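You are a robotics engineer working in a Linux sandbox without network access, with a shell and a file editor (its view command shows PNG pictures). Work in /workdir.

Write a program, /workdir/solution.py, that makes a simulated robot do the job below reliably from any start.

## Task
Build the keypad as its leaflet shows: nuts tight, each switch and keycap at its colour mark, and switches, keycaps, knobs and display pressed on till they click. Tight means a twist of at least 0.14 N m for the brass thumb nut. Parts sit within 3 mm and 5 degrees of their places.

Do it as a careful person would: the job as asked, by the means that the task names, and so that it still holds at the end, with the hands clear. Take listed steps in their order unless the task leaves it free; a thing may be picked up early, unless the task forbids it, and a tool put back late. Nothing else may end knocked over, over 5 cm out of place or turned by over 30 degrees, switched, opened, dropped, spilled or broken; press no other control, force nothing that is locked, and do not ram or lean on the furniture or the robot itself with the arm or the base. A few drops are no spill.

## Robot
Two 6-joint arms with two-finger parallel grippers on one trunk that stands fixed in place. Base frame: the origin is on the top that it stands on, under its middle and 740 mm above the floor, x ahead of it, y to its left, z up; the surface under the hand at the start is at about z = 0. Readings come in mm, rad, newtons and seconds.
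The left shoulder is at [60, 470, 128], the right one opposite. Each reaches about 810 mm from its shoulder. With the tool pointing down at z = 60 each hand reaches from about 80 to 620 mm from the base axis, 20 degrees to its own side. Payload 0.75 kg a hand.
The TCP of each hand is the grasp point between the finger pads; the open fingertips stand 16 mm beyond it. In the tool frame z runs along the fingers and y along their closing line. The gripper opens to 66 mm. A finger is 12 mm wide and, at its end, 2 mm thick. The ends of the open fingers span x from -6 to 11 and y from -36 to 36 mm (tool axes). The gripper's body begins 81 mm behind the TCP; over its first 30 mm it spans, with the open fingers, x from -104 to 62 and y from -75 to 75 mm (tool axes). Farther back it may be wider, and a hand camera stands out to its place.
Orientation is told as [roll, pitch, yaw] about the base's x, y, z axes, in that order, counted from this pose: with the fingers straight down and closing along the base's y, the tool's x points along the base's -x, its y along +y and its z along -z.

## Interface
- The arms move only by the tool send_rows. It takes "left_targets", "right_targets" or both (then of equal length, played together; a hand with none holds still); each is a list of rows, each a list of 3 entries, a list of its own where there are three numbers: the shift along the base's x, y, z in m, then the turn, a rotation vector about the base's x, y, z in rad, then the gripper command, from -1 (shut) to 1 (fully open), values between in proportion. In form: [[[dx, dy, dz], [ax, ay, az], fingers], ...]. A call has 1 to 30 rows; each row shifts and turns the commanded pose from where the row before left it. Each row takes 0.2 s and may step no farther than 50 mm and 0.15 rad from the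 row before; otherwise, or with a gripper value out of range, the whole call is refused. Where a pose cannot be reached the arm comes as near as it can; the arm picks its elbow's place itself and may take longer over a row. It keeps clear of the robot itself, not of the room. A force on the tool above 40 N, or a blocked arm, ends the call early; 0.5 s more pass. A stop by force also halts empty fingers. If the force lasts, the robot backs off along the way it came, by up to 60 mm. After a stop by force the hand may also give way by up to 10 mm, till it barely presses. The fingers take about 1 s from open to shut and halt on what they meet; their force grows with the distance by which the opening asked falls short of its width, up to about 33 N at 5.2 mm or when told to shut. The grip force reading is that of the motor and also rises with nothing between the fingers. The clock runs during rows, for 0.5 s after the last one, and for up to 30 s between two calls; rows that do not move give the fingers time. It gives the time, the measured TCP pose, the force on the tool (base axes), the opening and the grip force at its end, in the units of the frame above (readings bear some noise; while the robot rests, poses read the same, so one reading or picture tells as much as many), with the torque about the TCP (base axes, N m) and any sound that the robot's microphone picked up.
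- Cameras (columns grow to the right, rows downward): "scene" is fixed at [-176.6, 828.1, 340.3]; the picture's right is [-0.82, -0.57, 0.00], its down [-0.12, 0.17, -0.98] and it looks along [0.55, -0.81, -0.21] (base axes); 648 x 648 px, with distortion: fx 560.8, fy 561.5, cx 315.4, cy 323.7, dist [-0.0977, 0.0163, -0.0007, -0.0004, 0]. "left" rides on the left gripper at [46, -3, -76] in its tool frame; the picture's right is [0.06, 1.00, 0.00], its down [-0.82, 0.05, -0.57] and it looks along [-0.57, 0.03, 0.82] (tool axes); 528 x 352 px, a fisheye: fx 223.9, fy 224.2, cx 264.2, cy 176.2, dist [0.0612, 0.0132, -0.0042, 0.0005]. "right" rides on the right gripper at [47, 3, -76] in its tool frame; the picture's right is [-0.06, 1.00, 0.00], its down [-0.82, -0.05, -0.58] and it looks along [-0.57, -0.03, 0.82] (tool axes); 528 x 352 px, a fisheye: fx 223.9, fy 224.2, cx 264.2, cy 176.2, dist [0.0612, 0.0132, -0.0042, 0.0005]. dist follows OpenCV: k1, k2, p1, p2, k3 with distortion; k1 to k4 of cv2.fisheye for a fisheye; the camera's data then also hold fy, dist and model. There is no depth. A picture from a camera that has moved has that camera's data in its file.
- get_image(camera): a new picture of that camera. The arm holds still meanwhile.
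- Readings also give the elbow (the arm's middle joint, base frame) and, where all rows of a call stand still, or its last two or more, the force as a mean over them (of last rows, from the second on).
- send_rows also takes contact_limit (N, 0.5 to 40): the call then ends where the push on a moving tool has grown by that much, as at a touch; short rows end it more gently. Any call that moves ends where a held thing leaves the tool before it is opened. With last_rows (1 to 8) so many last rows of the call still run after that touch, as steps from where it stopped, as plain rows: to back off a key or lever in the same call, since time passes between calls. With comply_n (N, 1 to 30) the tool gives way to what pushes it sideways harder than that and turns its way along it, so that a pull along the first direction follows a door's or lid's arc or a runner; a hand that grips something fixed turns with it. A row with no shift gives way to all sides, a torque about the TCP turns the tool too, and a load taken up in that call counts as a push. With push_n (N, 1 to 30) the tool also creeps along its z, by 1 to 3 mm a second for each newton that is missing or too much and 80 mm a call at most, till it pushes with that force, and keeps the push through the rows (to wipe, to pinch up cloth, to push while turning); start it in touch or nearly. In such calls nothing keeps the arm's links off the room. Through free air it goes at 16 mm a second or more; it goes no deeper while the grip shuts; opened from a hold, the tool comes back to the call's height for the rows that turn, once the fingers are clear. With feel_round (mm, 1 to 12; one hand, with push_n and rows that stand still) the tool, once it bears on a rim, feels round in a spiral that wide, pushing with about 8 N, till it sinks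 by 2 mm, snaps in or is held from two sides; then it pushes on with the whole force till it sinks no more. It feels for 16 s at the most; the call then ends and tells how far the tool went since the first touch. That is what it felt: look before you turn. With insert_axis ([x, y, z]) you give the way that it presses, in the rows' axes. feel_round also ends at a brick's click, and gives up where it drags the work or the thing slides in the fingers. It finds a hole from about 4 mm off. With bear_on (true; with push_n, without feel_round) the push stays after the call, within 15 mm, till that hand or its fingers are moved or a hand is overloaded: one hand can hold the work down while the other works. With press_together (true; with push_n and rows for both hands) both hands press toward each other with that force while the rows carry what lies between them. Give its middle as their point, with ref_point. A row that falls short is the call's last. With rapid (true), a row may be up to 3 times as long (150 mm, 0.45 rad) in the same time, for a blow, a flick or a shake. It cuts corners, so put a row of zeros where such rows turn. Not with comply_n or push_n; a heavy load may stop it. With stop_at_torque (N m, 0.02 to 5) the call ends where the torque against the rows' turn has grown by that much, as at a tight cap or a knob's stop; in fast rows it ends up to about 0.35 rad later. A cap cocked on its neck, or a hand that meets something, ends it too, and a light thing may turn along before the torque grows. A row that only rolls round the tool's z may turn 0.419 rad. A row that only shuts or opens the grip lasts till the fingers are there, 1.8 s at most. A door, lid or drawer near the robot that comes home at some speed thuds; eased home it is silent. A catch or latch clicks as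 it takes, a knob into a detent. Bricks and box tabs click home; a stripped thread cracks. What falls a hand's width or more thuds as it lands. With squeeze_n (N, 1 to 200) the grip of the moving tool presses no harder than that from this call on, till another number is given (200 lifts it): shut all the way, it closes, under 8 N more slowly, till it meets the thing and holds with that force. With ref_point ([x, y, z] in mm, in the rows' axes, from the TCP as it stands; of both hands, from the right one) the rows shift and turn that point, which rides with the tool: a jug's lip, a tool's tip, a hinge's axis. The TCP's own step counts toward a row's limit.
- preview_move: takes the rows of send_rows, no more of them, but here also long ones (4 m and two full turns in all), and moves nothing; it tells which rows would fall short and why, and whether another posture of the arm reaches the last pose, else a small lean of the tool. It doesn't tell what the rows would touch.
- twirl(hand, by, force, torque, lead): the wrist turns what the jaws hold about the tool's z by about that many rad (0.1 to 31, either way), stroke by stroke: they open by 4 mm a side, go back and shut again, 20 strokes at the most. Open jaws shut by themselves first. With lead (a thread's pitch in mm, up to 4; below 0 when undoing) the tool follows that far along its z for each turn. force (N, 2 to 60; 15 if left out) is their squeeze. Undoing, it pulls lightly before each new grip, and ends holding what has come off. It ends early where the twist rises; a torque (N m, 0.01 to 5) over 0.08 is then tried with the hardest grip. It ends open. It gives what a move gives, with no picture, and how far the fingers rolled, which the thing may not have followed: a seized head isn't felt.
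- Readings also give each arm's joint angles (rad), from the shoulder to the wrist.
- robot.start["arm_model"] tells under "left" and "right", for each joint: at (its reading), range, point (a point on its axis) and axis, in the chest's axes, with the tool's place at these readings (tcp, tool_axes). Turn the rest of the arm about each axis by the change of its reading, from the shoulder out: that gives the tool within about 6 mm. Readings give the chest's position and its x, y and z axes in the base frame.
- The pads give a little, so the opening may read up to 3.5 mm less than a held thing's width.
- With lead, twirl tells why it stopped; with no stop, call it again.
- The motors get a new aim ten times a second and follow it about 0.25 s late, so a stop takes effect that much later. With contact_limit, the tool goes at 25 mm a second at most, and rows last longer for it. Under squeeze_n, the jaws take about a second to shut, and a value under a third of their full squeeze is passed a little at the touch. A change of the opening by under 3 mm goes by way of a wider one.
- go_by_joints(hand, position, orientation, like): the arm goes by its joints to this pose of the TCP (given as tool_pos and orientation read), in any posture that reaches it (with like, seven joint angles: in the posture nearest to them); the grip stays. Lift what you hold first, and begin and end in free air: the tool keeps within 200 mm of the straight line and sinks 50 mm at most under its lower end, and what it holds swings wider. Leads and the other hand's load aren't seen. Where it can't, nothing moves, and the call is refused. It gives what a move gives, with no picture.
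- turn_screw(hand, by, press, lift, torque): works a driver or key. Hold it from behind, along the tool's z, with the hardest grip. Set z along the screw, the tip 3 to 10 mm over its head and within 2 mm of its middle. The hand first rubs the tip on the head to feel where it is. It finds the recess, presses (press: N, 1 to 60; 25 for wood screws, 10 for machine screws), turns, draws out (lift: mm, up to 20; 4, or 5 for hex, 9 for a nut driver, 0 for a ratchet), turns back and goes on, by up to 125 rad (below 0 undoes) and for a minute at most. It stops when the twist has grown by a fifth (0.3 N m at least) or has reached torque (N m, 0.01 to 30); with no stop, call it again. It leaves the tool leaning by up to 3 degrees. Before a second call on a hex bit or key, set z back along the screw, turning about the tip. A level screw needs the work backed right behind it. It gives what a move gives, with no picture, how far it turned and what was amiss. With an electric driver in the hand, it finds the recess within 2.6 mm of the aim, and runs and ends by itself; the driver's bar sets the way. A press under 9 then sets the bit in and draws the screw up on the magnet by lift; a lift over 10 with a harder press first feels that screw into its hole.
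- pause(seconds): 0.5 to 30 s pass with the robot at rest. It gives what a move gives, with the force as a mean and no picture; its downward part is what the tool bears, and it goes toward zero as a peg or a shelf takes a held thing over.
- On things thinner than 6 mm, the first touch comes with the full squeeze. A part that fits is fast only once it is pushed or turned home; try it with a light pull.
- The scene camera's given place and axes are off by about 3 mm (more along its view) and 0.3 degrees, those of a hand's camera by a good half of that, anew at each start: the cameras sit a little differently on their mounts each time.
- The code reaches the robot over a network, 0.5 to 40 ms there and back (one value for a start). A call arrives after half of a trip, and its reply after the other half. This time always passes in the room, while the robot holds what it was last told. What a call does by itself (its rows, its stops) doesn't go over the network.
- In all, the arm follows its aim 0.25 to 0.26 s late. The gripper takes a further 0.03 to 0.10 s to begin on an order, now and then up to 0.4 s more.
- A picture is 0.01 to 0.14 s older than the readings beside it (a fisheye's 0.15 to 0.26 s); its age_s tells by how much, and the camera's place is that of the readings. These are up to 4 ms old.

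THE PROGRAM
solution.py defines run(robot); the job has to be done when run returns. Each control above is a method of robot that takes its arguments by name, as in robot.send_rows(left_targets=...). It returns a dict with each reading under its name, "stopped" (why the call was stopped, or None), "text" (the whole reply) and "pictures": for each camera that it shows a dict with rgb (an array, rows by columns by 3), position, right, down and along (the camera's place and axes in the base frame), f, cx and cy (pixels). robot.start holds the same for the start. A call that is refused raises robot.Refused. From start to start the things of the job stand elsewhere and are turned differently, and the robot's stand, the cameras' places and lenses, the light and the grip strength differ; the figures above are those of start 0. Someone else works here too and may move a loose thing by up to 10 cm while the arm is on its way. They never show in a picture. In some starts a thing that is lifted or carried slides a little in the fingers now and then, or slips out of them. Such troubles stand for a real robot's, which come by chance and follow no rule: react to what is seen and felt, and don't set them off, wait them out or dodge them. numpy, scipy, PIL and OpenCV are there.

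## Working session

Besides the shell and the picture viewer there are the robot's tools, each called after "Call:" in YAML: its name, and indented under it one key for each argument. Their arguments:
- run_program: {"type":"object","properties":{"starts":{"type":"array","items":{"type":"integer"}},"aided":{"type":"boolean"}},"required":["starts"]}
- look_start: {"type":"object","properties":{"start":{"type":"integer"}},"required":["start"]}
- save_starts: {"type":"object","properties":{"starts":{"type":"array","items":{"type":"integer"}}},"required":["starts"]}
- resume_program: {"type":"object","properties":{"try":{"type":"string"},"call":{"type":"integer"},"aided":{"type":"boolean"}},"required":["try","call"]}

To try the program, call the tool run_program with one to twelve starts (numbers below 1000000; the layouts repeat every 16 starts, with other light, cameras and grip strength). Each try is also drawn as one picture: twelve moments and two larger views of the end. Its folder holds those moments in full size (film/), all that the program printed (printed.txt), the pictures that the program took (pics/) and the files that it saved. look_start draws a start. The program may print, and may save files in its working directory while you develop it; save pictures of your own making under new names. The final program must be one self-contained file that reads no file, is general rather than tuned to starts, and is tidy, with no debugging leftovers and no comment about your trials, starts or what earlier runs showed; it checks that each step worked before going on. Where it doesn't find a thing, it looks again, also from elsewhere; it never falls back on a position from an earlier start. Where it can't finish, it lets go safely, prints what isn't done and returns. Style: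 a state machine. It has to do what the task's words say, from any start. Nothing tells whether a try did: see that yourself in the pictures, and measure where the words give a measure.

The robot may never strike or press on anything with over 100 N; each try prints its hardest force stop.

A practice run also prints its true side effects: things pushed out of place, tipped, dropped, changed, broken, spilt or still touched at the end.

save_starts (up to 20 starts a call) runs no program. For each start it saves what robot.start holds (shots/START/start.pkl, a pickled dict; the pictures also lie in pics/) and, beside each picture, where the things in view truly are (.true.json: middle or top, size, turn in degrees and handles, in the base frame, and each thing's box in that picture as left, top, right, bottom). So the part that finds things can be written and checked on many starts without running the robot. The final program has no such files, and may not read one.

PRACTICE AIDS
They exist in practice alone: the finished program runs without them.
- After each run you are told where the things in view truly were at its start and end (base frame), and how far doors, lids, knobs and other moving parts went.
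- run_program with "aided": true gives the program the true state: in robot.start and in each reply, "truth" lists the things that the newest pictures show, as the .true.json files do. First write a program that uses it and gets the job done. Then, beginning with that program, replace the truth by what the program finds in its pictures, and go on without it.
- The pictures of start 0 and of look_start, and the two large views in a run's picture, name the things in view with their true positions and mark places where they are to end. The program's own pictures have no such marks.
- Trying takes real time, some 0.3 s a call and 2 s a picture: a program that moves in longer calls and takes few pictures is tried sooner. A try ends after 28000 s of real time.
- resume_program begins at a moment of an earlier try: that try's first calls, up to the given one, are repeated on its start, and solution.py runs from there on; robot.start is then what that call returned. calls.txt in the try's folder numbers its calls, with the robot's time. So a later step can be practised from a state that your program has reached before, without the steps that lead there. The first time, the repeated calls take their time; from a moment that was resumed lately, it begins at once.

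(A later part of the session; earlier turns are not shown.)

```bash
cd /workdir; ls; ls runs | tail -20; wc -l src/*.py tmp/harness.py tmp/dev.py; cat solution.py; for s in 0 5 7 14; do echo "=== $s"; cat runs/026_start$s/log.txt | cut -c1-220; done
```

```text
pics
runs
shots
solution.py
src
start0
tmp
023_start2
023_start4
024_start2
024_start4
025_start16
025_start17
025_start18
025_start19
025_start20
025_start21
025_start23
025_start24
025_start27
025_start28
025_start29
025_start30
026_start0
026_start14
026_start5
026_start7
   160 src/a_base.py
   164 src/b_view.py
    84 src/c_align.py
   201 src/d_boards.py
   207 src/e_small.py
   239 src/f_find.py
   279 src/m_arm.py
    60 src/n_survey.py
   117 src/o_plan.py
   610 src/p_job.py
    43 tmp/harness.py
    76 tmp/dev.py
  2240 total
exec(open('/workdir/tmp/harness.py').read())
def run(robot):
    def prepare(J):
        keep=('red','white') if start_no()%2 else ('brown','green')
        J.to_do=[s for s in J.to_do if s.board or s.kind in('nut','knob','display') or s.part[1] in keep]
        J.to_do.sort(key=lambda s:0 if s.board else 1 if s.kind in('knob','display') else 2 if s.kind!='nut' else 3)
    dev_run(robot,prepare)
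=== 0
survey circuit board #0 t=0 cpu=1 wall=0
  locate circuit board [456.5 147.3   8.3] [ 2.1 -0.3 86.5] 0.72 [802 203] [839 275]
  locate damper [323.  285.9  20.8] [-0.5 -0.  89.5] 0.83 [1395  277] [1483  329]
  locate switch plate [386.6 285.3  20.9] [ -0.5  -0.3 -90.4] 0.70 [880 199] [1206  278]
  locate case [253.    7.2  13.1] [  0.6   0.6 -90. ] 0.57 [1261  174] [1557  300]
clear_way circuit board #58 t=80 cpu=39 wall=247
find_part green cap #58 t=80 cpu=39 wall=247
  #59 preview_move  | every row is in reach
  inspect ('cap', 'green') [ 275. -131.   13.] [61] {'capgre': 0.95} [ 275.  -131.3    8. ] [0.  0.  1.7]
pick_part green cap #61 t=106 cpu=39 wall=276
  grip cost 0.00 direct True gap 33.0 [ 274.9 -127.8   27.2] [ 0.   0.  91.7]
  pre #64 [ 275.  -131.3    7.7] [ 0.   0.  91.4] 0.98
  pre #66 [ 275.  -131.2    8. ] [ 0.   0.  91.4] 0.94
  shut 16.5 off [-1.03 -0.78 -0.29 -0.01  0.    0.  ]
set_part_down green cap #71 t=128 cpu=40 wall=307
  hold #73 loose [-0.2 -0.1  1.  -0.1  7.2  0.1] 0.61 tight [-0.9 -0.2  1.2] 0.62 at [ 1.6 -0.2 20.1]
  set down [ 271.8 -290.1    8.2] [ 0.1 -1.2 -0.1] tool [ 271.  -290.    28.2] [ 0.  -8.6  0. ]
find_part green cap #80 t=147 cpu=42 wall=344
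clear_way circuit board #80 t=147 cpu=44 wall=346
find_part purple display #80 t=147 cpu=44 wall=346
  inspect ('display', 'purple') [418. -84.  12.] [82] {'dispur': 0.97} [417.8 -84.    8. ] [ 0.   0.  98.2]
pick_part purple display #82 t=152 cpu=45 wall=353
  grip cost 0.01 direct True gap 52.5 [421.3 -83.6  26.2] [0.  0.  8.2]
  pre #84 [417.9 -84.2   8.3] [  0.   0. -82.] 0.97
  pre #86 [417.8 -84.3   8.9] [  0.   0. -82.] 0.92
  shut 37.3 off [-0.32 -0.   -0.89 -0.    0.   -0.  ]
set_part_down purple display #92 t=170 cpu=46 wall=383
  hold #94 loose [ 0.9  0.1 -0.4  0.1  3.6 -0. ] 0.73 tight [ 0.5  0.1 -0.3] 0.76 at [ 3.7  0.1 17. ]
  set down [ 233.8 -217.9    8. ] [ -0.2   0.  -90. ] tool [ 237.5 -218.    25. ] [0. 0. 0.]
find_part purple display #100 t=187 cpu=48 wall=414
clear_way circuit board #100 t=187 cpu=51 wall=417
move_case circuit board #100 t=187 cpu=51 wall=417
  locate keypad [248.3   7.    9.1] [ -0.1   0.4 -90.2] 0.90 [204  46] [206  46]
  locate keypad [248.1   7.3   9.5] [  0.8   0.4 -90.3] 0.77 [384  54] [482  65]
  goal left [310.  -10.   13.1] [  0.   0. -30.] strain [0.0, 0.0]
  case #107 [248.    7.3   8.4] [  0.    0.  -90.6] 0.72 [137  13] [152  13]
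  locate keypad [306.5  -5.7  10. ] [  0.1   0.3 -30.5] 0.64 [121  32] [136  45]
  locate keypad [318.1 -11.9   7.6] [  0.5  -0.  -30.8] 0.02 [288   2] [423  76]
  locate keypad [307.9  -5.6   8.1] [  0.7   0.2 -30.8] 0.57 [416  57] [592  95]
fetch_board circuit board #125 t=243 cpu=57 wall=511
  case #127 [309.2  -6.1   6.9] [  0.    0.1 -30.7] 0.82 [211  23] [211  23]
  board [456.8 147.7   7.8] [ 2.   0.  86.4] 0.82 [140  32] [141  34]
lay_board circuit board #137 t=265 cpu=58 wall=543
  held #139 [-0.1 -1.4 -1.2] [ 0.   0.7 -0.2] 0.25 [56  2] [58  3] to seat [-3.4 -1.1 28.9] [ 0.6  1.5 -0.3]
  held #139 [ 0.3 -1.4 -1.3] [ 0.2  0.9 -0.2] 0.25 [57  2] [59  3] to seat [-3.1 -1.1 28.8] [ 0.8  1.7 -0.3]
TROUBLE the circuit board has shifted in the fingers
trouble in lay_board: the circuit board has shifted in the fingers
recover circuit board #139 t=272 cpu=58 wall=558
lay_board circuit board #140 t=273 cpu=58 wall=561
  held #142 [ 0.  -1.4 -1.1] [ 0.1  0.6 -0.2] 0.25 [51  2] [58  3] to seat [-3.3 -1.3 28.5] [ 0.8  1.3 -0.1]
  held #142 [ 0.5 -1.4 -1.3] [ 0.5  0.9 -0.2] 0.12 [55  1] [59  3] to seat [-2.9 -1.4 28.3] [ 1.1  1.6 -0.2]
TROUBLE the circuit board has shifted in the fingers
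trouble in lay_board: the circuit board has shifted in the fingers
recover circuit board #142 t=276 cpu=58 wall=568
lay_board circuit board #143 t=277 cpu=58 wall=570
  held #145 [-0.2 -1.2 -1. ] [-0.1  0.7 -0.1] 0.12 [55  1] [57  3] to seat [-3.4 -2.4 29. ] [ 0.6  1.3 -0.3]
  held #145 [-0.1 -1.2 -1.1] [-0.2  0.8 -0.1] 0.25 [55  2] [57  3] to seat [-3.3 -2.4 28.9] [ 0.5  1.4 -0.3]
TROUBLE the circuit board has shifted in the fingers
trouble in lay_board: the circuit board has shifted in the fingers
recover circuit board #145 t=280 cpu=59 wall=576
lay_board circuit board #146 t=282 cpu=59 wall=578
  held #148 [-0.  -1.3 -1.2] [ 0.1  0.8 -0.2] 0.25 [52  2] [58  3] to seat [-3.1 -1.9 28.5] [ 0.7  1.5 -0.1]
  held #148 [ 0.4 -1.4 -1.2] [ 0.5  1.  -0.2] 0.25 [55  2] [59  3] to seat [-2.7 -2.  28.4] [ 1.1  1.7 -0.2]
TROUBLE the circuit board has shifted in the fingers
trouble in lay_board: the circuit board has shifted in the fingers
recover circuit board #148 t=285 cpu=59 wall=584
lay_board circuit board #149 t=286 cpu=59 wall=586
  held #151 [ 0.2 -1.2 -0.8] [ 0.2  0.6 -0.2] 0.12 [56  1] [57  3] to seat [-3.1 -2.  26.7] [ 0.8  1.2 -0.3]
  held #151 [ 0.9 -1.2 -0.8] [ 0.9  0.9 -0.2] 0.25 [56  2] [57  3] to seat [-2.5 -2.1 26.7] [ 1.4  1.5 -0.3]
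TROUBLE the circuit board has shifted in the fingers
trouble in lay_board: the circuit board has shifted in the fingers
recover circuit board #151 t=289 cpu=59 wall=592
lay_board circuit board #152 t=290 cpu=59 wall=594
  held #154 [ 0.  -1.2 -1.1] [ 0.1  0.6 -0.1] 0.25 [55  2] [57  3] to seat [-3.3 -1.9 27.5] [ 0.8  1.2 -0.3]
  held #154 [ 0.5 -1.3 -1.2] [ 0.5  0.9 -0.2] 0.12 [55  1] [58  3] to seat [-2.9 -2.  27.4] [ 1.2  1.5 -0.3]
TROUBLE the circuit board has shifted in the fingers
trouble in lay_board: the circuit board has shifted in the fingers
recover circuit board #154 t=293 cpu=59 wall=599
lay_board circuit board #155 t=294 cpu=59 wall=601
  held #157 [ 0.3 -1.3 -1.1] [ 0.3  0.5 -0.1] 0.25 [51  2] [59  3] to seat [-2.7 -0.9 27. ] [ 1.   1.4 -0.2]
  held #157 [ 1.1 -1.5 -1.2] [ 1.2  0.9 -0.2] 0.25 [56  2] [58  3] to seat [-1.8 -1.1 27. ] [ 1.9  1.8 -0.3]
TROUBLE the circuit board has shifted in the fingers
trouble in lay_board: the circuit board has shifted in the fingers
recover circuit board #157 t=298 cpu=59 wall=607
lay_board circuit board #158 t=299 cpu=59 wall=609
  held #160 [ 0.1 -1.3 -1.1] [ 0.2  0.8 -0.3] 0.25 [56  2] [58  3] to seat [-3.3 -1.1 23.8] [ 0.9  1.6 -0.1]
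  held #160 [ 0.8 -1.4 -1.2] [ 0.9  1.1 -0.3] 0.25 [55  2] [58  3] to seat [-2.6 -1.2 23.8] [ 1.6  1.9 -0.1]
TROUBLE the circuit board has shifted in the fingers
trouble in lay_board: the circuit board has shifted in the fingers
recover circuit board #160 t=302 cpu=59 wall=614
lay_board circuit board #161 t=303 cpu=59 wall=616
  held #163 [ 0.  -1.2 -0.9] [ 0.1  0.7 -0.2] 0.12 [55  1] [57  3] to seat [-3.3 -1.7 25.8] [ 0.7  1.5 -0.3]
  held #163 [ 0.3 -1.2 -0.9] [ 0.6  0.9 -0.2] 0.12 [56  1] [58  3] to seat [-3.  -1.8 25.8] [ 1.2  1.7 -0.3]
TROUBLE the circuit board has shifted in the fingers
trouble in lay_board: the circuit board has shifted in the fingers
recover circuit board #163 t=306 cpu=60 wall=623
lay_board circuit board #164 t=307 cpu=60 wall=625
  held #166 [ 0.1 -1.1 -0.8] [ 0.2  0.8 -0.3] 0.12 [55  1] [56  3] to seat [-2.9 -2.  24.8] [ 0.8  1.5 -0.2]
  held #166 [ 0.4 -1.1 -0.9] [ 0.7  1.1 -0.2] 0.12 [56  1] [57  3] to seat [-2.7 -2.1 24.7] [ 1.3  1.7 -0.2]
TROUBLE the circuit board has shifted in the fingers
trouble in lay_board: the circuit board has shifted in the fingers
recover circuit board #166 t=310 cpu=60 wall=630
lay_board circuit board #167 t=312 cpu=60 wall=632
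  held #169 [ 0.1 -1.1 -0.9] [ 0.2  0.7 -0.2] 0.25 [53  2] [57  3] to seat [-2.9 -1.7 25. ] [ 0.9  1.3 -0.2]
  held #169 [ 0.3 -1.2 -0.9] [ 0.6  0.9 -0.2] 0.25 [56  2] [58  3] to seat [-2.7 -1.8 25. ] [ 1.4  1.5 -0.2]
TROUBLE the circuit board has shifted in the fingers
trouble in lay_board: the circuit board has shifted in the fingers
recover circuit board #169 t=315 cpu=60 wall=637
lay_board circuit board #170 t=316 cpu=60 wall=639
  held #172 [ 0.2 -1.3 -1. ] [ 0.3  0.5 -0.1] 0.12 [54  1] [57  3] to seat [-2.3 -1.4 26. ] [ 1.1  1.2 -0.2]
  held #172 [ 1.  -1.3 -1.1] [ 1.1  0.8 -0.2] 0.12 [55  1] [58  3] to seat [-1.6 -1.5 25.9] [ 1.9  1.6 -0.3]
TROUBLE the circuit board has shifted in the fingers
trouble in lay_board: the circuit board has shifted in the fingers
recover circuit board #172 t=319 cpu=60 wall=644
lay_board circuit board #173 t=320 cpu=60 wall=645
  held #175 [-0.1 -1.2 -1. ] [ 0.1  0.7 -0.2] 0.12 [55  1] [57  3] to seat [-2.9 -1.3 24. ] [ 0.9  1.5 -0.2]
  held #175 [ 1.4 -1.3 -0.9] [ 1.8  1.  -0.2] 0.12 [57  1] [58  3] to seat [-1.5 -1.5 24.1] [ 2.7  1.8 -0.2]
TROUBLE the circuit board has shifted in the fingers
trouble in lay_board: the circuit board has shifted in the fingers
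recover circuit board #175 t=323 cpu=60 wall=653
lay_board circuit board #176 t=325 cpu=60 wall=655
  held #178 [ 0.2 -1.2 -1. ] [ 0.2  0.7 -0.2] 0.25 [57  2] [57  3] to seat [-3.1 -1.1 23.5] [ 0.9  1.6 -0.3]
  held #178 [ 0.7 -1.2 -1. ] [ 0.7  1.  -0.2] 0.25 [57  2] [57  3] to seat [-2.6 -1.2 23.5] [ 1.4  1.8 -0.3]
TROUBLE the circuit board has shifted in the fingers
trouble in lay_board: the circuit board has shifted in the fingers
recover circuit board #178 t=328 cpu=60 wall=660
lay_board circuit board #179 t=329 cpu=60 wall=663
  held #181 [ 0.  -1.2 -1. ] [ 0.1  0.7 -0.3] 0.25 [56  2] [57  3] to seat [-2.9 -1.3 24.1] [ 0.8  1.4 -0.3]
  held #181 [ 0.8 -1.2 -1. ] [ 0.8  1.  -0.2] 0.25 [57  2] [57  3] to seat [-2.2 -1.4 24.1] [ 1.5  1.8 -0.3]
TROUBLE the circuit board has shifted in the fingers
trouble in lay_board: the circuit board has shifted in the fingers
recover circuit board #181 t=332 cpu=61 wall=668
lay_board circuit board #182 t=333 cpu=61 wall=669
  held #184 [ 0.2 -1.2 -1.1] [ 0.3  0.7 -0.2] 0.25 [56  2] [57  3] to seat [-2.7 -1.  23.3] [ 0.9  1.5 -0.3]
  held #184 [ 0.6 -1.3 -1.1] [ 0.8  0.9 -0.2] 0.25 [56  2] [57  3] to seat [-2.3 -1.1 23.3] [ 1.5  1.7 -0.3]
TROUBLE the circuit board has shifted in the fingers
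trouble in lay_board: the circuit board has shifted in the fingers
recover circuit board #184 t=336 cpu=61 wall=675
lay_board circuit board #185 t=337 cpu=61 wall=677
  held #187 [ 0.  -1.1 -0.8] [ 0.1  0.8 -0.3] 0.12 [55  1] [57  3] to seat [-3.3 -1.8 24.6] [ 0.9  1.5 -0.3]
  held #187 [ 0.6 -1.2 -0.9] [ 0.7  1.2 -0.3] 0.25 [56  2] [57  3] to seat [-2.7 -1.9 24.5] [ 1.5  1.9 -0.2]
TROUBLE the circuit board has shifted in the fingers
trouble in lay_board: the circuit board has shifted in the fingers
recover circuit board #187 t=340 cpu=61 wall=683
lay_board circuit board #188 t=342 cpu=61 wall=685
  held #190 [-0.1 -1.2 -1.1] [ 0.   0.7 -0.2] 0.25 [56  2] [57  3] to seat [-3.5 -1.2 24.7] [ 0.6  1.4 -0.2]
  held #190 [ 0.3 -1.2 -1.1] [ 0.4  0.9 -0.2] 0.25 [56  2] [58  3] to seat [-3.1 -1.3 24.7] [ 1.   1.6 -0.2]
TROUBLE the circuit board has shifted in the fingers
trouble in lay_board: the circuit board has shifted in the fingers
recover circuit board #190 t=345 cpu=61 wall=691
lay_board circuit board #191 t=346 cpu=61 wall=692
  held #193 [ 0.2 -1.2 -1. ] [ 0.3  0.7 -0.3] 0.25 [57  2] [59  3] to seat [-2.5 -1.  22.9] [ 1.1  1.5 -0.1]
  held #193 [ 1.  -1.3 -1. ] [ 1.3  1.1 -0.3] 0.12 [56  1] [58  3] to seat [-1.7 -1.1 22.9] [ 2.1  1.9 -0.1]
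TROUBLE the circuit board has shifted in the fingers
trouble in lay_board: the circuit board has shifted in the fingers
finish circuit board #193 t=349 cpu=61 wall=697
not done: circuit board, damper, switch plate, purple display, grey knob, grey knob, brown switch, green switch, brown cap, green cap, brass nut, brass nut
END t=366
=== 5
survey circuit board #0 t=0 cpu=1 wall=0
  locate circuit board [197.2 286.6  19.9] [  0.    0.2 -90.7] 0.54 [392  56] [433  98]
  locate damper [278.6 285.3  20.2] [-0.  -0.4 89.3] 0.77 [900 203] [1164  245]
  locate switch plate [342.3 284.4  20.2] [ -0.8   0.5 -90.6] 0.61 [882 228] [1445  342]
  locate case [223.  -10.2  12. ] [  0.5   0.2 152.5] 0.76 [1571  222] [2030  287]
clear_way circuit board #58 t=78 cpu=39 wall=241
move_case circuit board #58 t=78 cpu=39 wall=241
  goal right [280. -10.  12.] [  0.   0. 140.] strain [0.0, 0.0]
  case #61 [222.6  -9.8  12.2] [  0.1  -0.1 152.4] 0.66 [147  16] [219  16]
  #71 send_rows  | stopped in row 4 (right hand): the held thing left the tool; the commanded pose is now the measured one
  locate keypad [336.  -74.   13.5] [  0.   -0.1 140.8] 0.00 [108   0] [108  20]
  locate keypad [271.6 -22.5  10.9] [ -0.2  -0.6 140.4] 0.33 [282  23] [437  65]
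  locate keypad [273.8 -31.9   4.7] [  0.4  -0.5 139.3] 0.57 [214  27] [312  42]
  locate keypad [272.9 -31.1   4.9] [  0.4   0.3 139.1] 0.64 [399  45] [515  65]
fetch_board circuit board #84 t=153 cpu=44 wall=343
  case #86 [273.8 -31.    1.1] [  0.   -0.3 139.3] 0.82 [216  23] [216  23]
  board [198.2 285.5  21.3] [  0.   -0.  -90.8] 0.87 [149  34] [150  34]
lay_board circuit board #97 t=176 cpu=44 wall=380
  #98 send_rows  | stopped in row 21 (left hand): the held thing left the tool; the commanded pose is now the measured one
TROUBLE the left arm was stopped on its way: stopped in row 21 (left hand): the held thing left the tool; the commanded pose is now the measured one
trouble in lay_board: the left arm was stopped on its way: stopped in row 21 (left hand): the held thing left the tool; the commanded pose is now the measured one
recover circuit board #98 t=180 cpu=44 wall=391
lose_part circuit board #100 t=182 cpu=44 wall=393
the circuit board slipped out of the fingers
fetch_board circuit board #101 t=184 cpu=44 wall=396
  #102 preview_move  | every row is in reach
  locate circuit board [ 81.2 440.6  20. ] [   0.    0. -168.] 0.00 [0 0] [ 7 12]
  #105 preview_move  | every row is in reach
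  locate circuit board [-26.8 495.6  20. ] [  0.   0. -84.] 0.00 [0 0] [11  8]
TROUBLE the left hand cannot look at [ 56. 430.  20.]
trouble in fetch_board: the left hand cannot look at [ 56. 430.  20.]
recover circuit board #107 t=190 cpu=46 wall=409
fetch_board circuit board #108 t=192 cpu=46 wall=411
  #109 preview_move  | every row is in reach
  locate circuit board [ 83.2 440.6  20. ] [   0.    0. -168.] 0.00 [0 0] [ 8 13]
  #112 preview_move  | every row is in reach
  locate circuit board [-29.8 529.6  20. ] [  0.   0. -64.] 0.00 [0 0] [ 9 10]
< truncated lines 247-414 >
...5]
TROUBLE the circuit board has shifted in the fingers
trouble in lay_board: the circuit board has shifted in the fingers
recover circuit board #244 t=447 cpu=81 wall=811
lay_board circuit board #245 t=449 cpu=81 wall=813
  held #247 [0.2 1.  0.7] [ 0.2 -0.7  0.2] 0.18 [10  2] [52  3] to seat [-1.   0.1 31.6] [0.7 0.1 0.1]
  held #247 [-0.1  5.1 -1.9] [ 0.4  0.1 -1.4] 0.14 [51  1] [52  2] to seat [-1.3  4.3 29. ] [ 0.8  0.9 -1.5]
TROUBLE the circuit board has shifted in the fingers
trouble in lay_board: the circuit board has shifted in the fingers
recover circuit board #247 t=452 cpu=81 wall=819
lay_board circuit board #248 t=453 cpu=81 wall=820
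  held #250 [0.2 1.1 0.7] [ 0.2 -0.7  0.2] 0.21 [12  2] [51  3] to seat [-2.5  0.1 32. ] [ 0.6  0.  -0.1]
  held #250 [-0.4  5.2 -2. ] [ 0.4  0.2 -1.4] 0.14 [52  1] [52  2] to seat [-3.1  4.2 29.3] [ 0.8  1.  -1.7]
TROUBLE the circuit board has shifted in the fingers
trouble in lay_board: the circuit board has shifted in the fingers
recover circuit board #250 t=456 cpu=81 wall=828
lay_board circuit board #251 t=457 cpu=81 wall=830
  held #253 [0.2 1.1 0.7] [ 0.2 -0.7  0.2] 0.19 [11  2] [53  3] to seat [-2.4  0.5 31. ] [ 0.6  0.2 -0.1]
  held #253 [ 0.1  5.  -2.1] [ 1.4  0.1 -1.4] 0.14 [52  1] [53  2] to seat [-2.5  4.5 28.3] [ 1.8  1.1 -1.6]
TROUBLE the circuit board has shifted in the fingers
trouble in lay_board: the circuit board has shifted in the fingers
recover circuit board #253 t=460 cpu=81 wall=836
lay_board circuit board #254 t=461 cpu=81 wall=838
  held #256 [0.2 1.1 0.7] [ 0.2 -0.8  0.2] 0.22 [13  2] [53  3] to seat [-2.6  0.  30.8] [ 0.8  0.  -0.1]
  held #256 [-0.5  5.2 -2.1] [ 0.3  0.2 -1.4] 0.14 [53  1] [53  2] to seat [-3.4  4.2 28. ] [ 0.9  1.  -1.8]
TROUBLE the circuit board has shifted in the fingers
trouble in lay_board: the circuit board has shifted in the fingers
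recover circuit board #256 t=464 cpu=81 wall=845
lay_board circuit board #257 t=465 cpu=81 wall=848
  held #259 [0.2 1.1 0.7] [ 0.2 -0.7  0.2] 0.23 [13  2] [52  3] to seat [-1.9  0.1 31. ] [ 0.8 -0.1  0. ]
  held #259 [-0.4  5.2 -2.1] [ 0.4  0.1 -1.4] 0.14 [53  1] [53  2] to seat [-2.5  4.2 28.2] [ 0.9  0.7 -1.6]
TROUBLE the circuit board has shifted in the fingers
trouble in lay_board: the circuit board has shifted in the fingers
recover circuit board #259 t=468 cpu=82 wall=854
lay_board circuit board #260 t=470 cpu=82 wall=856
  held #262 [0.2 1.1 0.7] [ 0.2 -0.8  0.2] 0.18 [10  2] [51  3] to seat [-1.1  0.3 30.6] [0.7 0.  0.4]
  held #262 [-0.5  5.3 -2.2] [ 0.4  0.1 -1.4] 0.14 [52  1] [52  2] to seat [-1.8  4.5 27.8] [ 0.8  0.9 -1.2]
TROUBLE the circuit board has shifted in the fingers
trouble in lay_board: the circuit board has shifted in the fingers
recover circuit board #262 t=472 cpu=82 wall=862
lay_board circuit board #263 t=474 cpu=82 wall=865
  held #265 [0.2 1.  0.7] [ 0.2 -0.8  0.2] 0.19 [11  2] [52  3] to seat [-1.8  0.9 30.3] [0.8 0.1 0.1]
  held #265 [-0.8  5.3 -2.2] [ 0.3  0.1 -1.4] 0.14 [54  1] [54  2] to seat [-2.8  5.2 27.4] [ 0.8  1.  -1.5]
TROUBLE the circuit board has shifted in the fingers
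trouble in lay_board: the circuit board has shifted in the fingers
recover circuit board #265 t=477 cpu=82 wall=871
lay_board circuit board #266 t=478 cpu=82 wall=873
  held #268 [0.2 1.1 0.7] [ 0.2 -0.8  0.2] 0.21 [12  2] [51  3] to seat [-2.8  0.8 30.3] [ 0.6  0.1 -0. ]
  held #268 [-0.1  5.3 -2.4] [ 0.4  0.2 -1.4] 0.14 [52  1] [52  2] to seat [-3.1  5.  27.3] [ 0.8  1.  -1.6]
TROUBLE the circuit board has shifted in the fingers
trouble in lay_board: the circuit board has shifted in the fingers
recover circuit board #268 t=481 cpu=82 wall=881
lay_board circuit board #269 t=482 cpu=82 wall=882
  held #271 [0.2 1.  0.7] [ 0.2 -0.8  0.3] 0.18 [10  2] [50  3] to seat [-1.9 -0.1 29.5] [0.7 0.2 0. ]
  held #271 [-0.8  5.3 -2.3] [ 0.3  0.1 -1.4] 0.14 [52  1] [52  2] to seat [-2.9  4.3 26.6] [ 0.8  1.1 -1.6]
TROUBLE the circuit board has shifted in the fingers
trouble in lay_board: the circuit board has shifted in the fingers
recover circuit board #271 t=485 cpu=82 wall=890
lay_board circuit board #272 t=486 cpu=82 wall=892
  held #274 [0.2 1.1 0.7] [ 0.2 -0.8  0.2] 0.21 [12  2] [52  3] to seat [-2.1  0.4 29.8] [0.7 0.1 0.1]
  held #274 [-0.7  5.3 -2.4] [ 0.3  0.1 -1.4] 0.14 [53  1] [53  2] to seat [-3.   4.7 26.7] [ 0.8  1.  -1.5]
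TROUBLE the circuit board has shifted in the fingers
trouble in lay_board: the circuit board has shifted in the fingers
recover circuit board #274 t=489 cpu=82 wall=899
lay_board circuit board #275 t=490 cpu=82 wall=902
  held #277 [0.2 1.1 0.7] [ 0.2 -0.7  0.2] 0.22 [13  2] [53  3] to seat [-1.7  0.6 29.5] [ 0.8 -0.   0.3]
  held #277 [-0.4  5.3 -2.4] [ 0.4  0.1 -1.4] 0.14 [53  1] [53  2] to seat [-2.4  4.8 26.4] [ 1.   0.8 -1.3]
TROUBLE the circuit board has shifted in the fingers
trouble in lay_board: the circuit board has shifted in the fingers
recover circuit board #277 t=493 cpu=83 wall=909
lay_board circuit board #278 t=495 cpu=83 wall=911
  held #280 [0.2 1.2 0.8] [ 0.3 -0.8  0.2] 0.24 [14  2] [53  3] to seat [-1.6  0.6 28.9] [ 0.6 -0.2  0.1]
  held #280 [-0.4  5.4 -2.3] [ 0.4  0.1 -1.4] 0.14 [53  1] [53  2] to seat [-2.3  4.8 25.8] [ 0.7  0.7 -1.5]
TROUBLE the circuit board has shifted in the fingers
trouble in lay_board: the circuit board has shifted in the fingers
recover circuit board #280 t=498 cpu=83 wall=918
lay_board circuit board #281 t=499 cpu=83 wall=921
  held #283 [0.2 1.1 0.7] [ 0.2 -0.7  0.3] 0.19 [11  2] [52  3] to seat [-2.  -0.4 28.2] [ 0.7 -0.1  0.2]
  held #283 [-0.2  5.4 -2.5] [ 0.4  0.1 -1.3] 0.14 [51  1] [51  2] to seat [-2.4  3.9 25.1] [ 0.9  0.7 -1.4]
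TROUBLE the circuit board has shifted in the fingers
trouble in lay_board: the circuit board has shifted in the fingers
finish circuit board #283 t=502 cpu=83 wall=928
not done: circuit board, damper, switch plate, purple display, grey knob, grey knob, red switch, white switch, red cap, white cap, brass nut, brass nut
END t=516
=== 14
survey circuit board #0 t=0 cpu=1 wall=0
  locate circuit board [150.6 178.5   0.4] [  1.7  -0.  -89.8] 0.61 [401 107] [479 170]
  locate damper [327.6 296.3  20.8] [-0.5  0.2 90.9] 0.81 [1190  282] [1463  337]
  locate switch plate [391.3 297.5  20.4] [ -0.9   0.  -88.9] 0.61 [781 194] [1266  284]
  locate case [276.6 -20.   11.1] [  1.3   0.1 172.7] 0.77 [1822  163] [2270  207]
clear_way circuit board #58 t=79 cpu=39 wall=248
move_case circuit board #58 t=79 cpu=39 wall=248
  goal right [310.    0.   11.1] [  0.   0. 150.] strain [0.0, 0.0]
  case #61 [278.2 -18.8  10.9] [  0.   -0.1 172.3] 0.56 [126  13] [220  13]
  locate keypad [228.8  38.4  12.2] [  0.   -0.2 150.2] 0.00 [134   0] [140  25]
  locate keypad [305.1  -5.5  11.6] [  0.   -0.  150.3] 0.72 [337  13] [354  13]
  locate keypad [341.  -15.8   9.8] [  0.2  -0.2 151.1] 0.00 [174   0] [288  44]
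  locate keypad [314.3  -0.8   9.6] [  0.1   0.6 150.8] 0.40 [345  33] [492  78]
fetch_board circuit board #85 t=159 cpu=44 wall=361
  case #87 [316.   -3.9  10.6] [ -0.    0.  150.6] 0.68 [192  19] [210  23]
  board [151.1 178.2   0.2] [  1.6  -0.3 -89.6] 0.41 [143  16] [151  34]
lay_board circuit board #94 t=175 cpu=45 wall=389
  held #96 [0.6 0.6 0. ] [ 0.4 -1.  -0.1] 0.44 [52  4] [53  4] to seat [ 2.7  0.8 31.8] [-0.3 -1.7 -0.1]
  held #100 [ 0.1  0.  -0.2] [ 0.  -0.1 -0. ] 0.44 [49  4] [53  4] to seat [ 0.5 -0.8 14.9] [ 0.  -0.2 -0.2]
check_board circuit board #104 t=195 cpu=45 wall=427
  laid #105 [ 2.2 -2.2  4.5] [ 0.1 -0.1  0. ] 0.50 [67  6] [67  7]
TROUBLE the circuit board does not lie on its seat
trouble in check_board: the circuit board does not lie on its seat
recover circuit board #105 t=195 cpu=45 wall=429
fetch_board circuit board #106 t=197 cpu=45 wall=431
  locate circuit board [316.4   1.2  20.8] [ -1.    0.3 150.9] 0.56 [156  24] [161  38]
  locate circuit board [314.    2.2  19. ] [ -1.5   0.4 150.9] 0.34 [294  26] [320  71]
  case #112 [316.1  -3.    8.7] [  0.1  -0.2 150.6] 0.68 [215  19] [217  23]
  board [315.3   0.8  21.6] [ -1.6   0.  150.8] 0.54 [145  21] [152  34]
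lay_board circuit board #119 t=219 cpu=47 wall=471
  held #121 [-0.2  1.4 -0.2] [ 0.4  0.3 -0.5] 0.50 [44  5] [45  5] to seat [ 3.6  1.3 25.8] [-0.6 -1.1 -0.4]
  held #123 [-0.   0.2  0.6] [-0.  -0.2  0.2] 0.50 [43  5] [45  5] to seat [ 0.  -0.2 16.6] [-0.   0.1  0.1]
check_board circuit board #127 t=231 cpu=47 wall=496
  laid #128 [ 0.  -2.8 -0.2] [-0.  -0.   0.2] 0.00 [47  0] [76  7]
TROUBLE the circuit board does not lie on its seat
trouble in check_board: the circuit board does not lie on its seat
recover circuit board #128 t=231 cpu=47 wall=497
fetch_board circuit board #129 t=232 cpu=47 wall=499
  locate circuit board [318.    0.5  34.2] [ -1.4  -0.2 150.8] 0.39 [123  20] [135  46]
  locate circuit board [318.8   0.7  29.6] [-17.7  -0.3 150.9] 0.62 [284  56] [292  85]
  case #136 [318.2  -2.7  13.8] [ -0.    0.1 150.7] 0.11 [194   3] [204  23]
  case #136 [317.3  -2.2  13.8] [ -0.    0.1 150.7] 0.04 [195   1] [206  23]
  locate keypad [313.8   0.8  11.9] [ -0.   -0.1 150.9] 0.38 [193  10] [193  21]
  locate keypad [312.8   0.5   9.9] [ -0.1  -0.2 150.9] 0.11 [281   8] [483  68]
  locate keypad [313.2  -0.1  11.7] [  0.1   0.2 150.8] 0.26 [406  25] [678  90]
TROUBLE the case was not where it had been
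trouble in fetch_board: the case was not where it had been
recover circuit board #144 t=263 cpu=52 wall=552
fetch_board circuit board #145 t=265 cpu=52 wall=554
  locate circuit board [315.1   2.8  26.6] [ -0.2   0.1 151.2] 0.17 [115   5] [119  25]
  locate circuit board [319.7  -0.6  27.4] [-15.   -0.8 151. ] 0.34 [227  20] [278  54]
  case #151 [312.9  -0.3  13.3] [ -0.    0.2 150.7] 0.11 [198   3] [208  23]
  case #151 [312.9  -0.3  13.3] [ -0.    0.2 150.7] 0.11 [198   3] [208  23]
  locate keypad [314.9  -0.3  11.8] [ -0.   -0.  150.8] 0.41 [193  11] [193  22]
  locate keypad [314.2  -0.2  11.1] [ -0.2  -0.1 150.8] 0.30 [310  22] [484  68]
TROUBLE the case was not where it had been
trouble in fetch_board: the case was not where it had been
recover circuit board #157 t=291 cpu=57 wall=598
fetch_board circuit board #158 t=293 cpu=57 wall=600
  locate circuit board [313.8   3.5  26.4] [  1.7   0.7 150.8] 0.26 [115  10] [120  34]
  locate circuit board [319.9  -0.8  28.2] [-14.6  -2.7 150.6] 0.33 [202  30] [272  85]
  case #164 [313.3   0.3  11.5] [  0.    0.  150.7] 0.14 [196   4] [207  23]
  case #164 [313.3   0.3  11.5] [  0.    0.  150.7] 0.14 [196   4] [207  23]
  locate keypad [314.4  -0.4  11.9] [ -0.   -0.1 150.8] 0.43 [193  12] [193  23]
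  locate keypad [313.9  -0.4  11.4] [ -0.2   0.2 150.9] 0.27 [300  20] [488  69]
TROUBLE the case was not where it had been
trouble in fetch_board: the case was not where it had been
recover circuit board #170 t=316 cpu=61 wall=635
fetch_board circuit board #171 t=319 cpu=61 wall=637
  locate circuit board [313.7   3.3  25.8] [  0.7   0.4 150.7] 0.21 [114   9] [120  37]
  locate circuit board [319.4  -0.8  28.6] [-15.3  -2.  150.6] 0.38 [213  35] [272  86]
  case #177 [313.2   0.2  12.9] [  0.    0.1 150.7] 0.14 [199   4] [209  23]
  case #177 [313.3   0.2  12.9] [  0.    0.1 150.7] 0.11 [199   3] [209  23]
  locate keypad [315.1  -0.5  12.5] [ -0.   -0.1 150.7] 0.36 [193  10] [193  23]
  locate keypad [313.9  -0.2  11.7] [ -0.2   0.2 150.9] 0.28 [312  21] [492  69]
TROUBLE the case was not where it had been
trouble in fetch_board: the case was not where it had been
recover circuit board #183 t=342 cpu=65 wall=671
fetch_board circuit board #184 t=344 cpu=65 wall=673
  locate circuit board [312.4   2.3  26.3] [  0.9   0.4 150.8] 0.19 [115   8] [120  38]
  locate circuit board [319.1  -1.8  25.7] [ -8.7  -3.2 150.6] 0.12 [185  11] [271  87]
  locate circuit board [316.2   0.7  24. ] [-13.8  -2.5 150.5] 0.20 [244  24] [435 117]
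  locate circuit board [318.    0.6  29.8] [-16.5   0.4 150.8] 0.69 [556 130] [620 184]
  locate circuit board [314.8   3.4  24.6] [  1.2   0.8 150.9] 0.21 [119  11] [130  47]
  locate circuit board [319.1  -0.   29.1] [-16.5  -1.  150.7] 0.53 [243  43] [289  76]
  case #220 [313.    0.4  11.8] [  0.    0.1 150.7] 0.11 [201   3] [211  23]
  case #220 [313.    0.3  11.8] [  0.    0.1 150.7] 0.11 [200   3] [211  23]
  locate keypad [315.   -0.3  12.4] [ -0.   -0.  150.8] 0.32 [195   9] [195  23]
  locate keypad [313.8  -0.   11.7] [ -0.1   0.1 150.9] 0.26 [323  19] [491  69]
TROUBLE the case was not where it had been
trouble in fetch_board: the case was not where it had been
recover circuit board #226 t=412 cpu=74 wall=784
fetch_board circuit board #227 t=414 cpu=74 wall=786
  locate circuit board [321.2  -0.8  23.9] [ -1.4  -0.4 150.7] 0.24 [118  12] [125  45]
  locate circuit board [320.1   0.   22.3] [ -4.    0.3 150.7] 0.05 [257   4] [289  79]
  locate circuit board [318.2   0.6  29. ] [-16.2  -0.4 150.7] 0.46 [345  58] [442 122]
  case #235 [312.6  -0.4  12.6] [  0.    0.2 150.7] 0.11 [202   3] [212  23]
  case #235 [312.6  -0.4  12.6] [  0.    0.2 150.7] 0.11 [202   3] [212  23]
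  locate keypad [315.   -0.4  11.7] [ -0.   -0.1 150.8] 0.36 [197  10] [197  23]
  locate keypad [314.2  -0.3  11.1] [ -0.2  -0.  150.8] 0.28 [315  21] [495  69]
TROUBLE the case was not where it had been
trouble in fetch_board: the case was not where it had been
recover circuit board #241 t=438 cpu=79 wall=831
fetch_board circuit board #242 t=440 cpu=79 wall=833
  locate circuit board [313.    3.4  25.6] [  1.7   1.  150.8] 0.17 [116   9] [129  48]
  locate circuit board [319.7  -1.2  28.3] [-13.8  -2.8 150.5] 0.31 [196  30] [272  93]
  case #248 [314.1   0.4  12.7] [ -0.    0.1 150.6] 0.11 [202   3] [211  23]
  case #248 [314.1   0.4  12.7] [ -0.    0.1 150.6] 0.11 [202   3] [211  23]
  locate keypad [315.2  -0.6  11.8] [ -0.   -0.1 150.7] 0.43 [195  12] [196  23]
  locate keypad [314.   -0.2  11.3] [ -0.1   0.2 150.8] 0.27 [320  20] [498  69]
TROUBLE the case was not where it had been
trouble in fetch_board: the case was not where it had been
recover circuit board #254 t=463 cpu=83 wall=872
fetch_board circuit board #255 t=465 cpu=83 wall=875
  locate circuit board [321.5  -0.7  24.5] [ -1.2  -0.3 150.8] 0.18 [119   9] [125  45]
  locate circuit board [317.5   1.7  22.6] [ -4.5  -0.1 150.6] 0.12 [240  10] [292  80]
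  locate circuit board [318.6   0.6  29.7] [-16.8  -0.7 150.6] 0.67 [331  86] [440 124]
  case #263 [312.9   0.6  11.9] [  0.    0.  150.8] 0.11 [201   3] [211  23]
  case #263 [313.1   0.5  11.9] [  0.    0.  150.8] 0.11 [201   3] [211  23]
  locate keypad [315.1  -0.6  12.2] [ -0.   -0.2 150.6] 0.43 [206  12] [206  23]
  locate keypad [313.8  -0.1  11.8] [ -0.1   0.1 150.8] 0.32 [330  24] [503  69]
TROUBLE the case was not where it had been
trouble in fetch_board: the case was not where it had been
recover circuit board #269 t=490 cpu=88 wall=925
finish  #270 t=492 cpu=88 wall=927
not done: circuit board, damper, switch plate, purple display, grey knob, grey knob, brown switch, green switch, brown cap, green cap, brass nut, brass nut
END t=496
```

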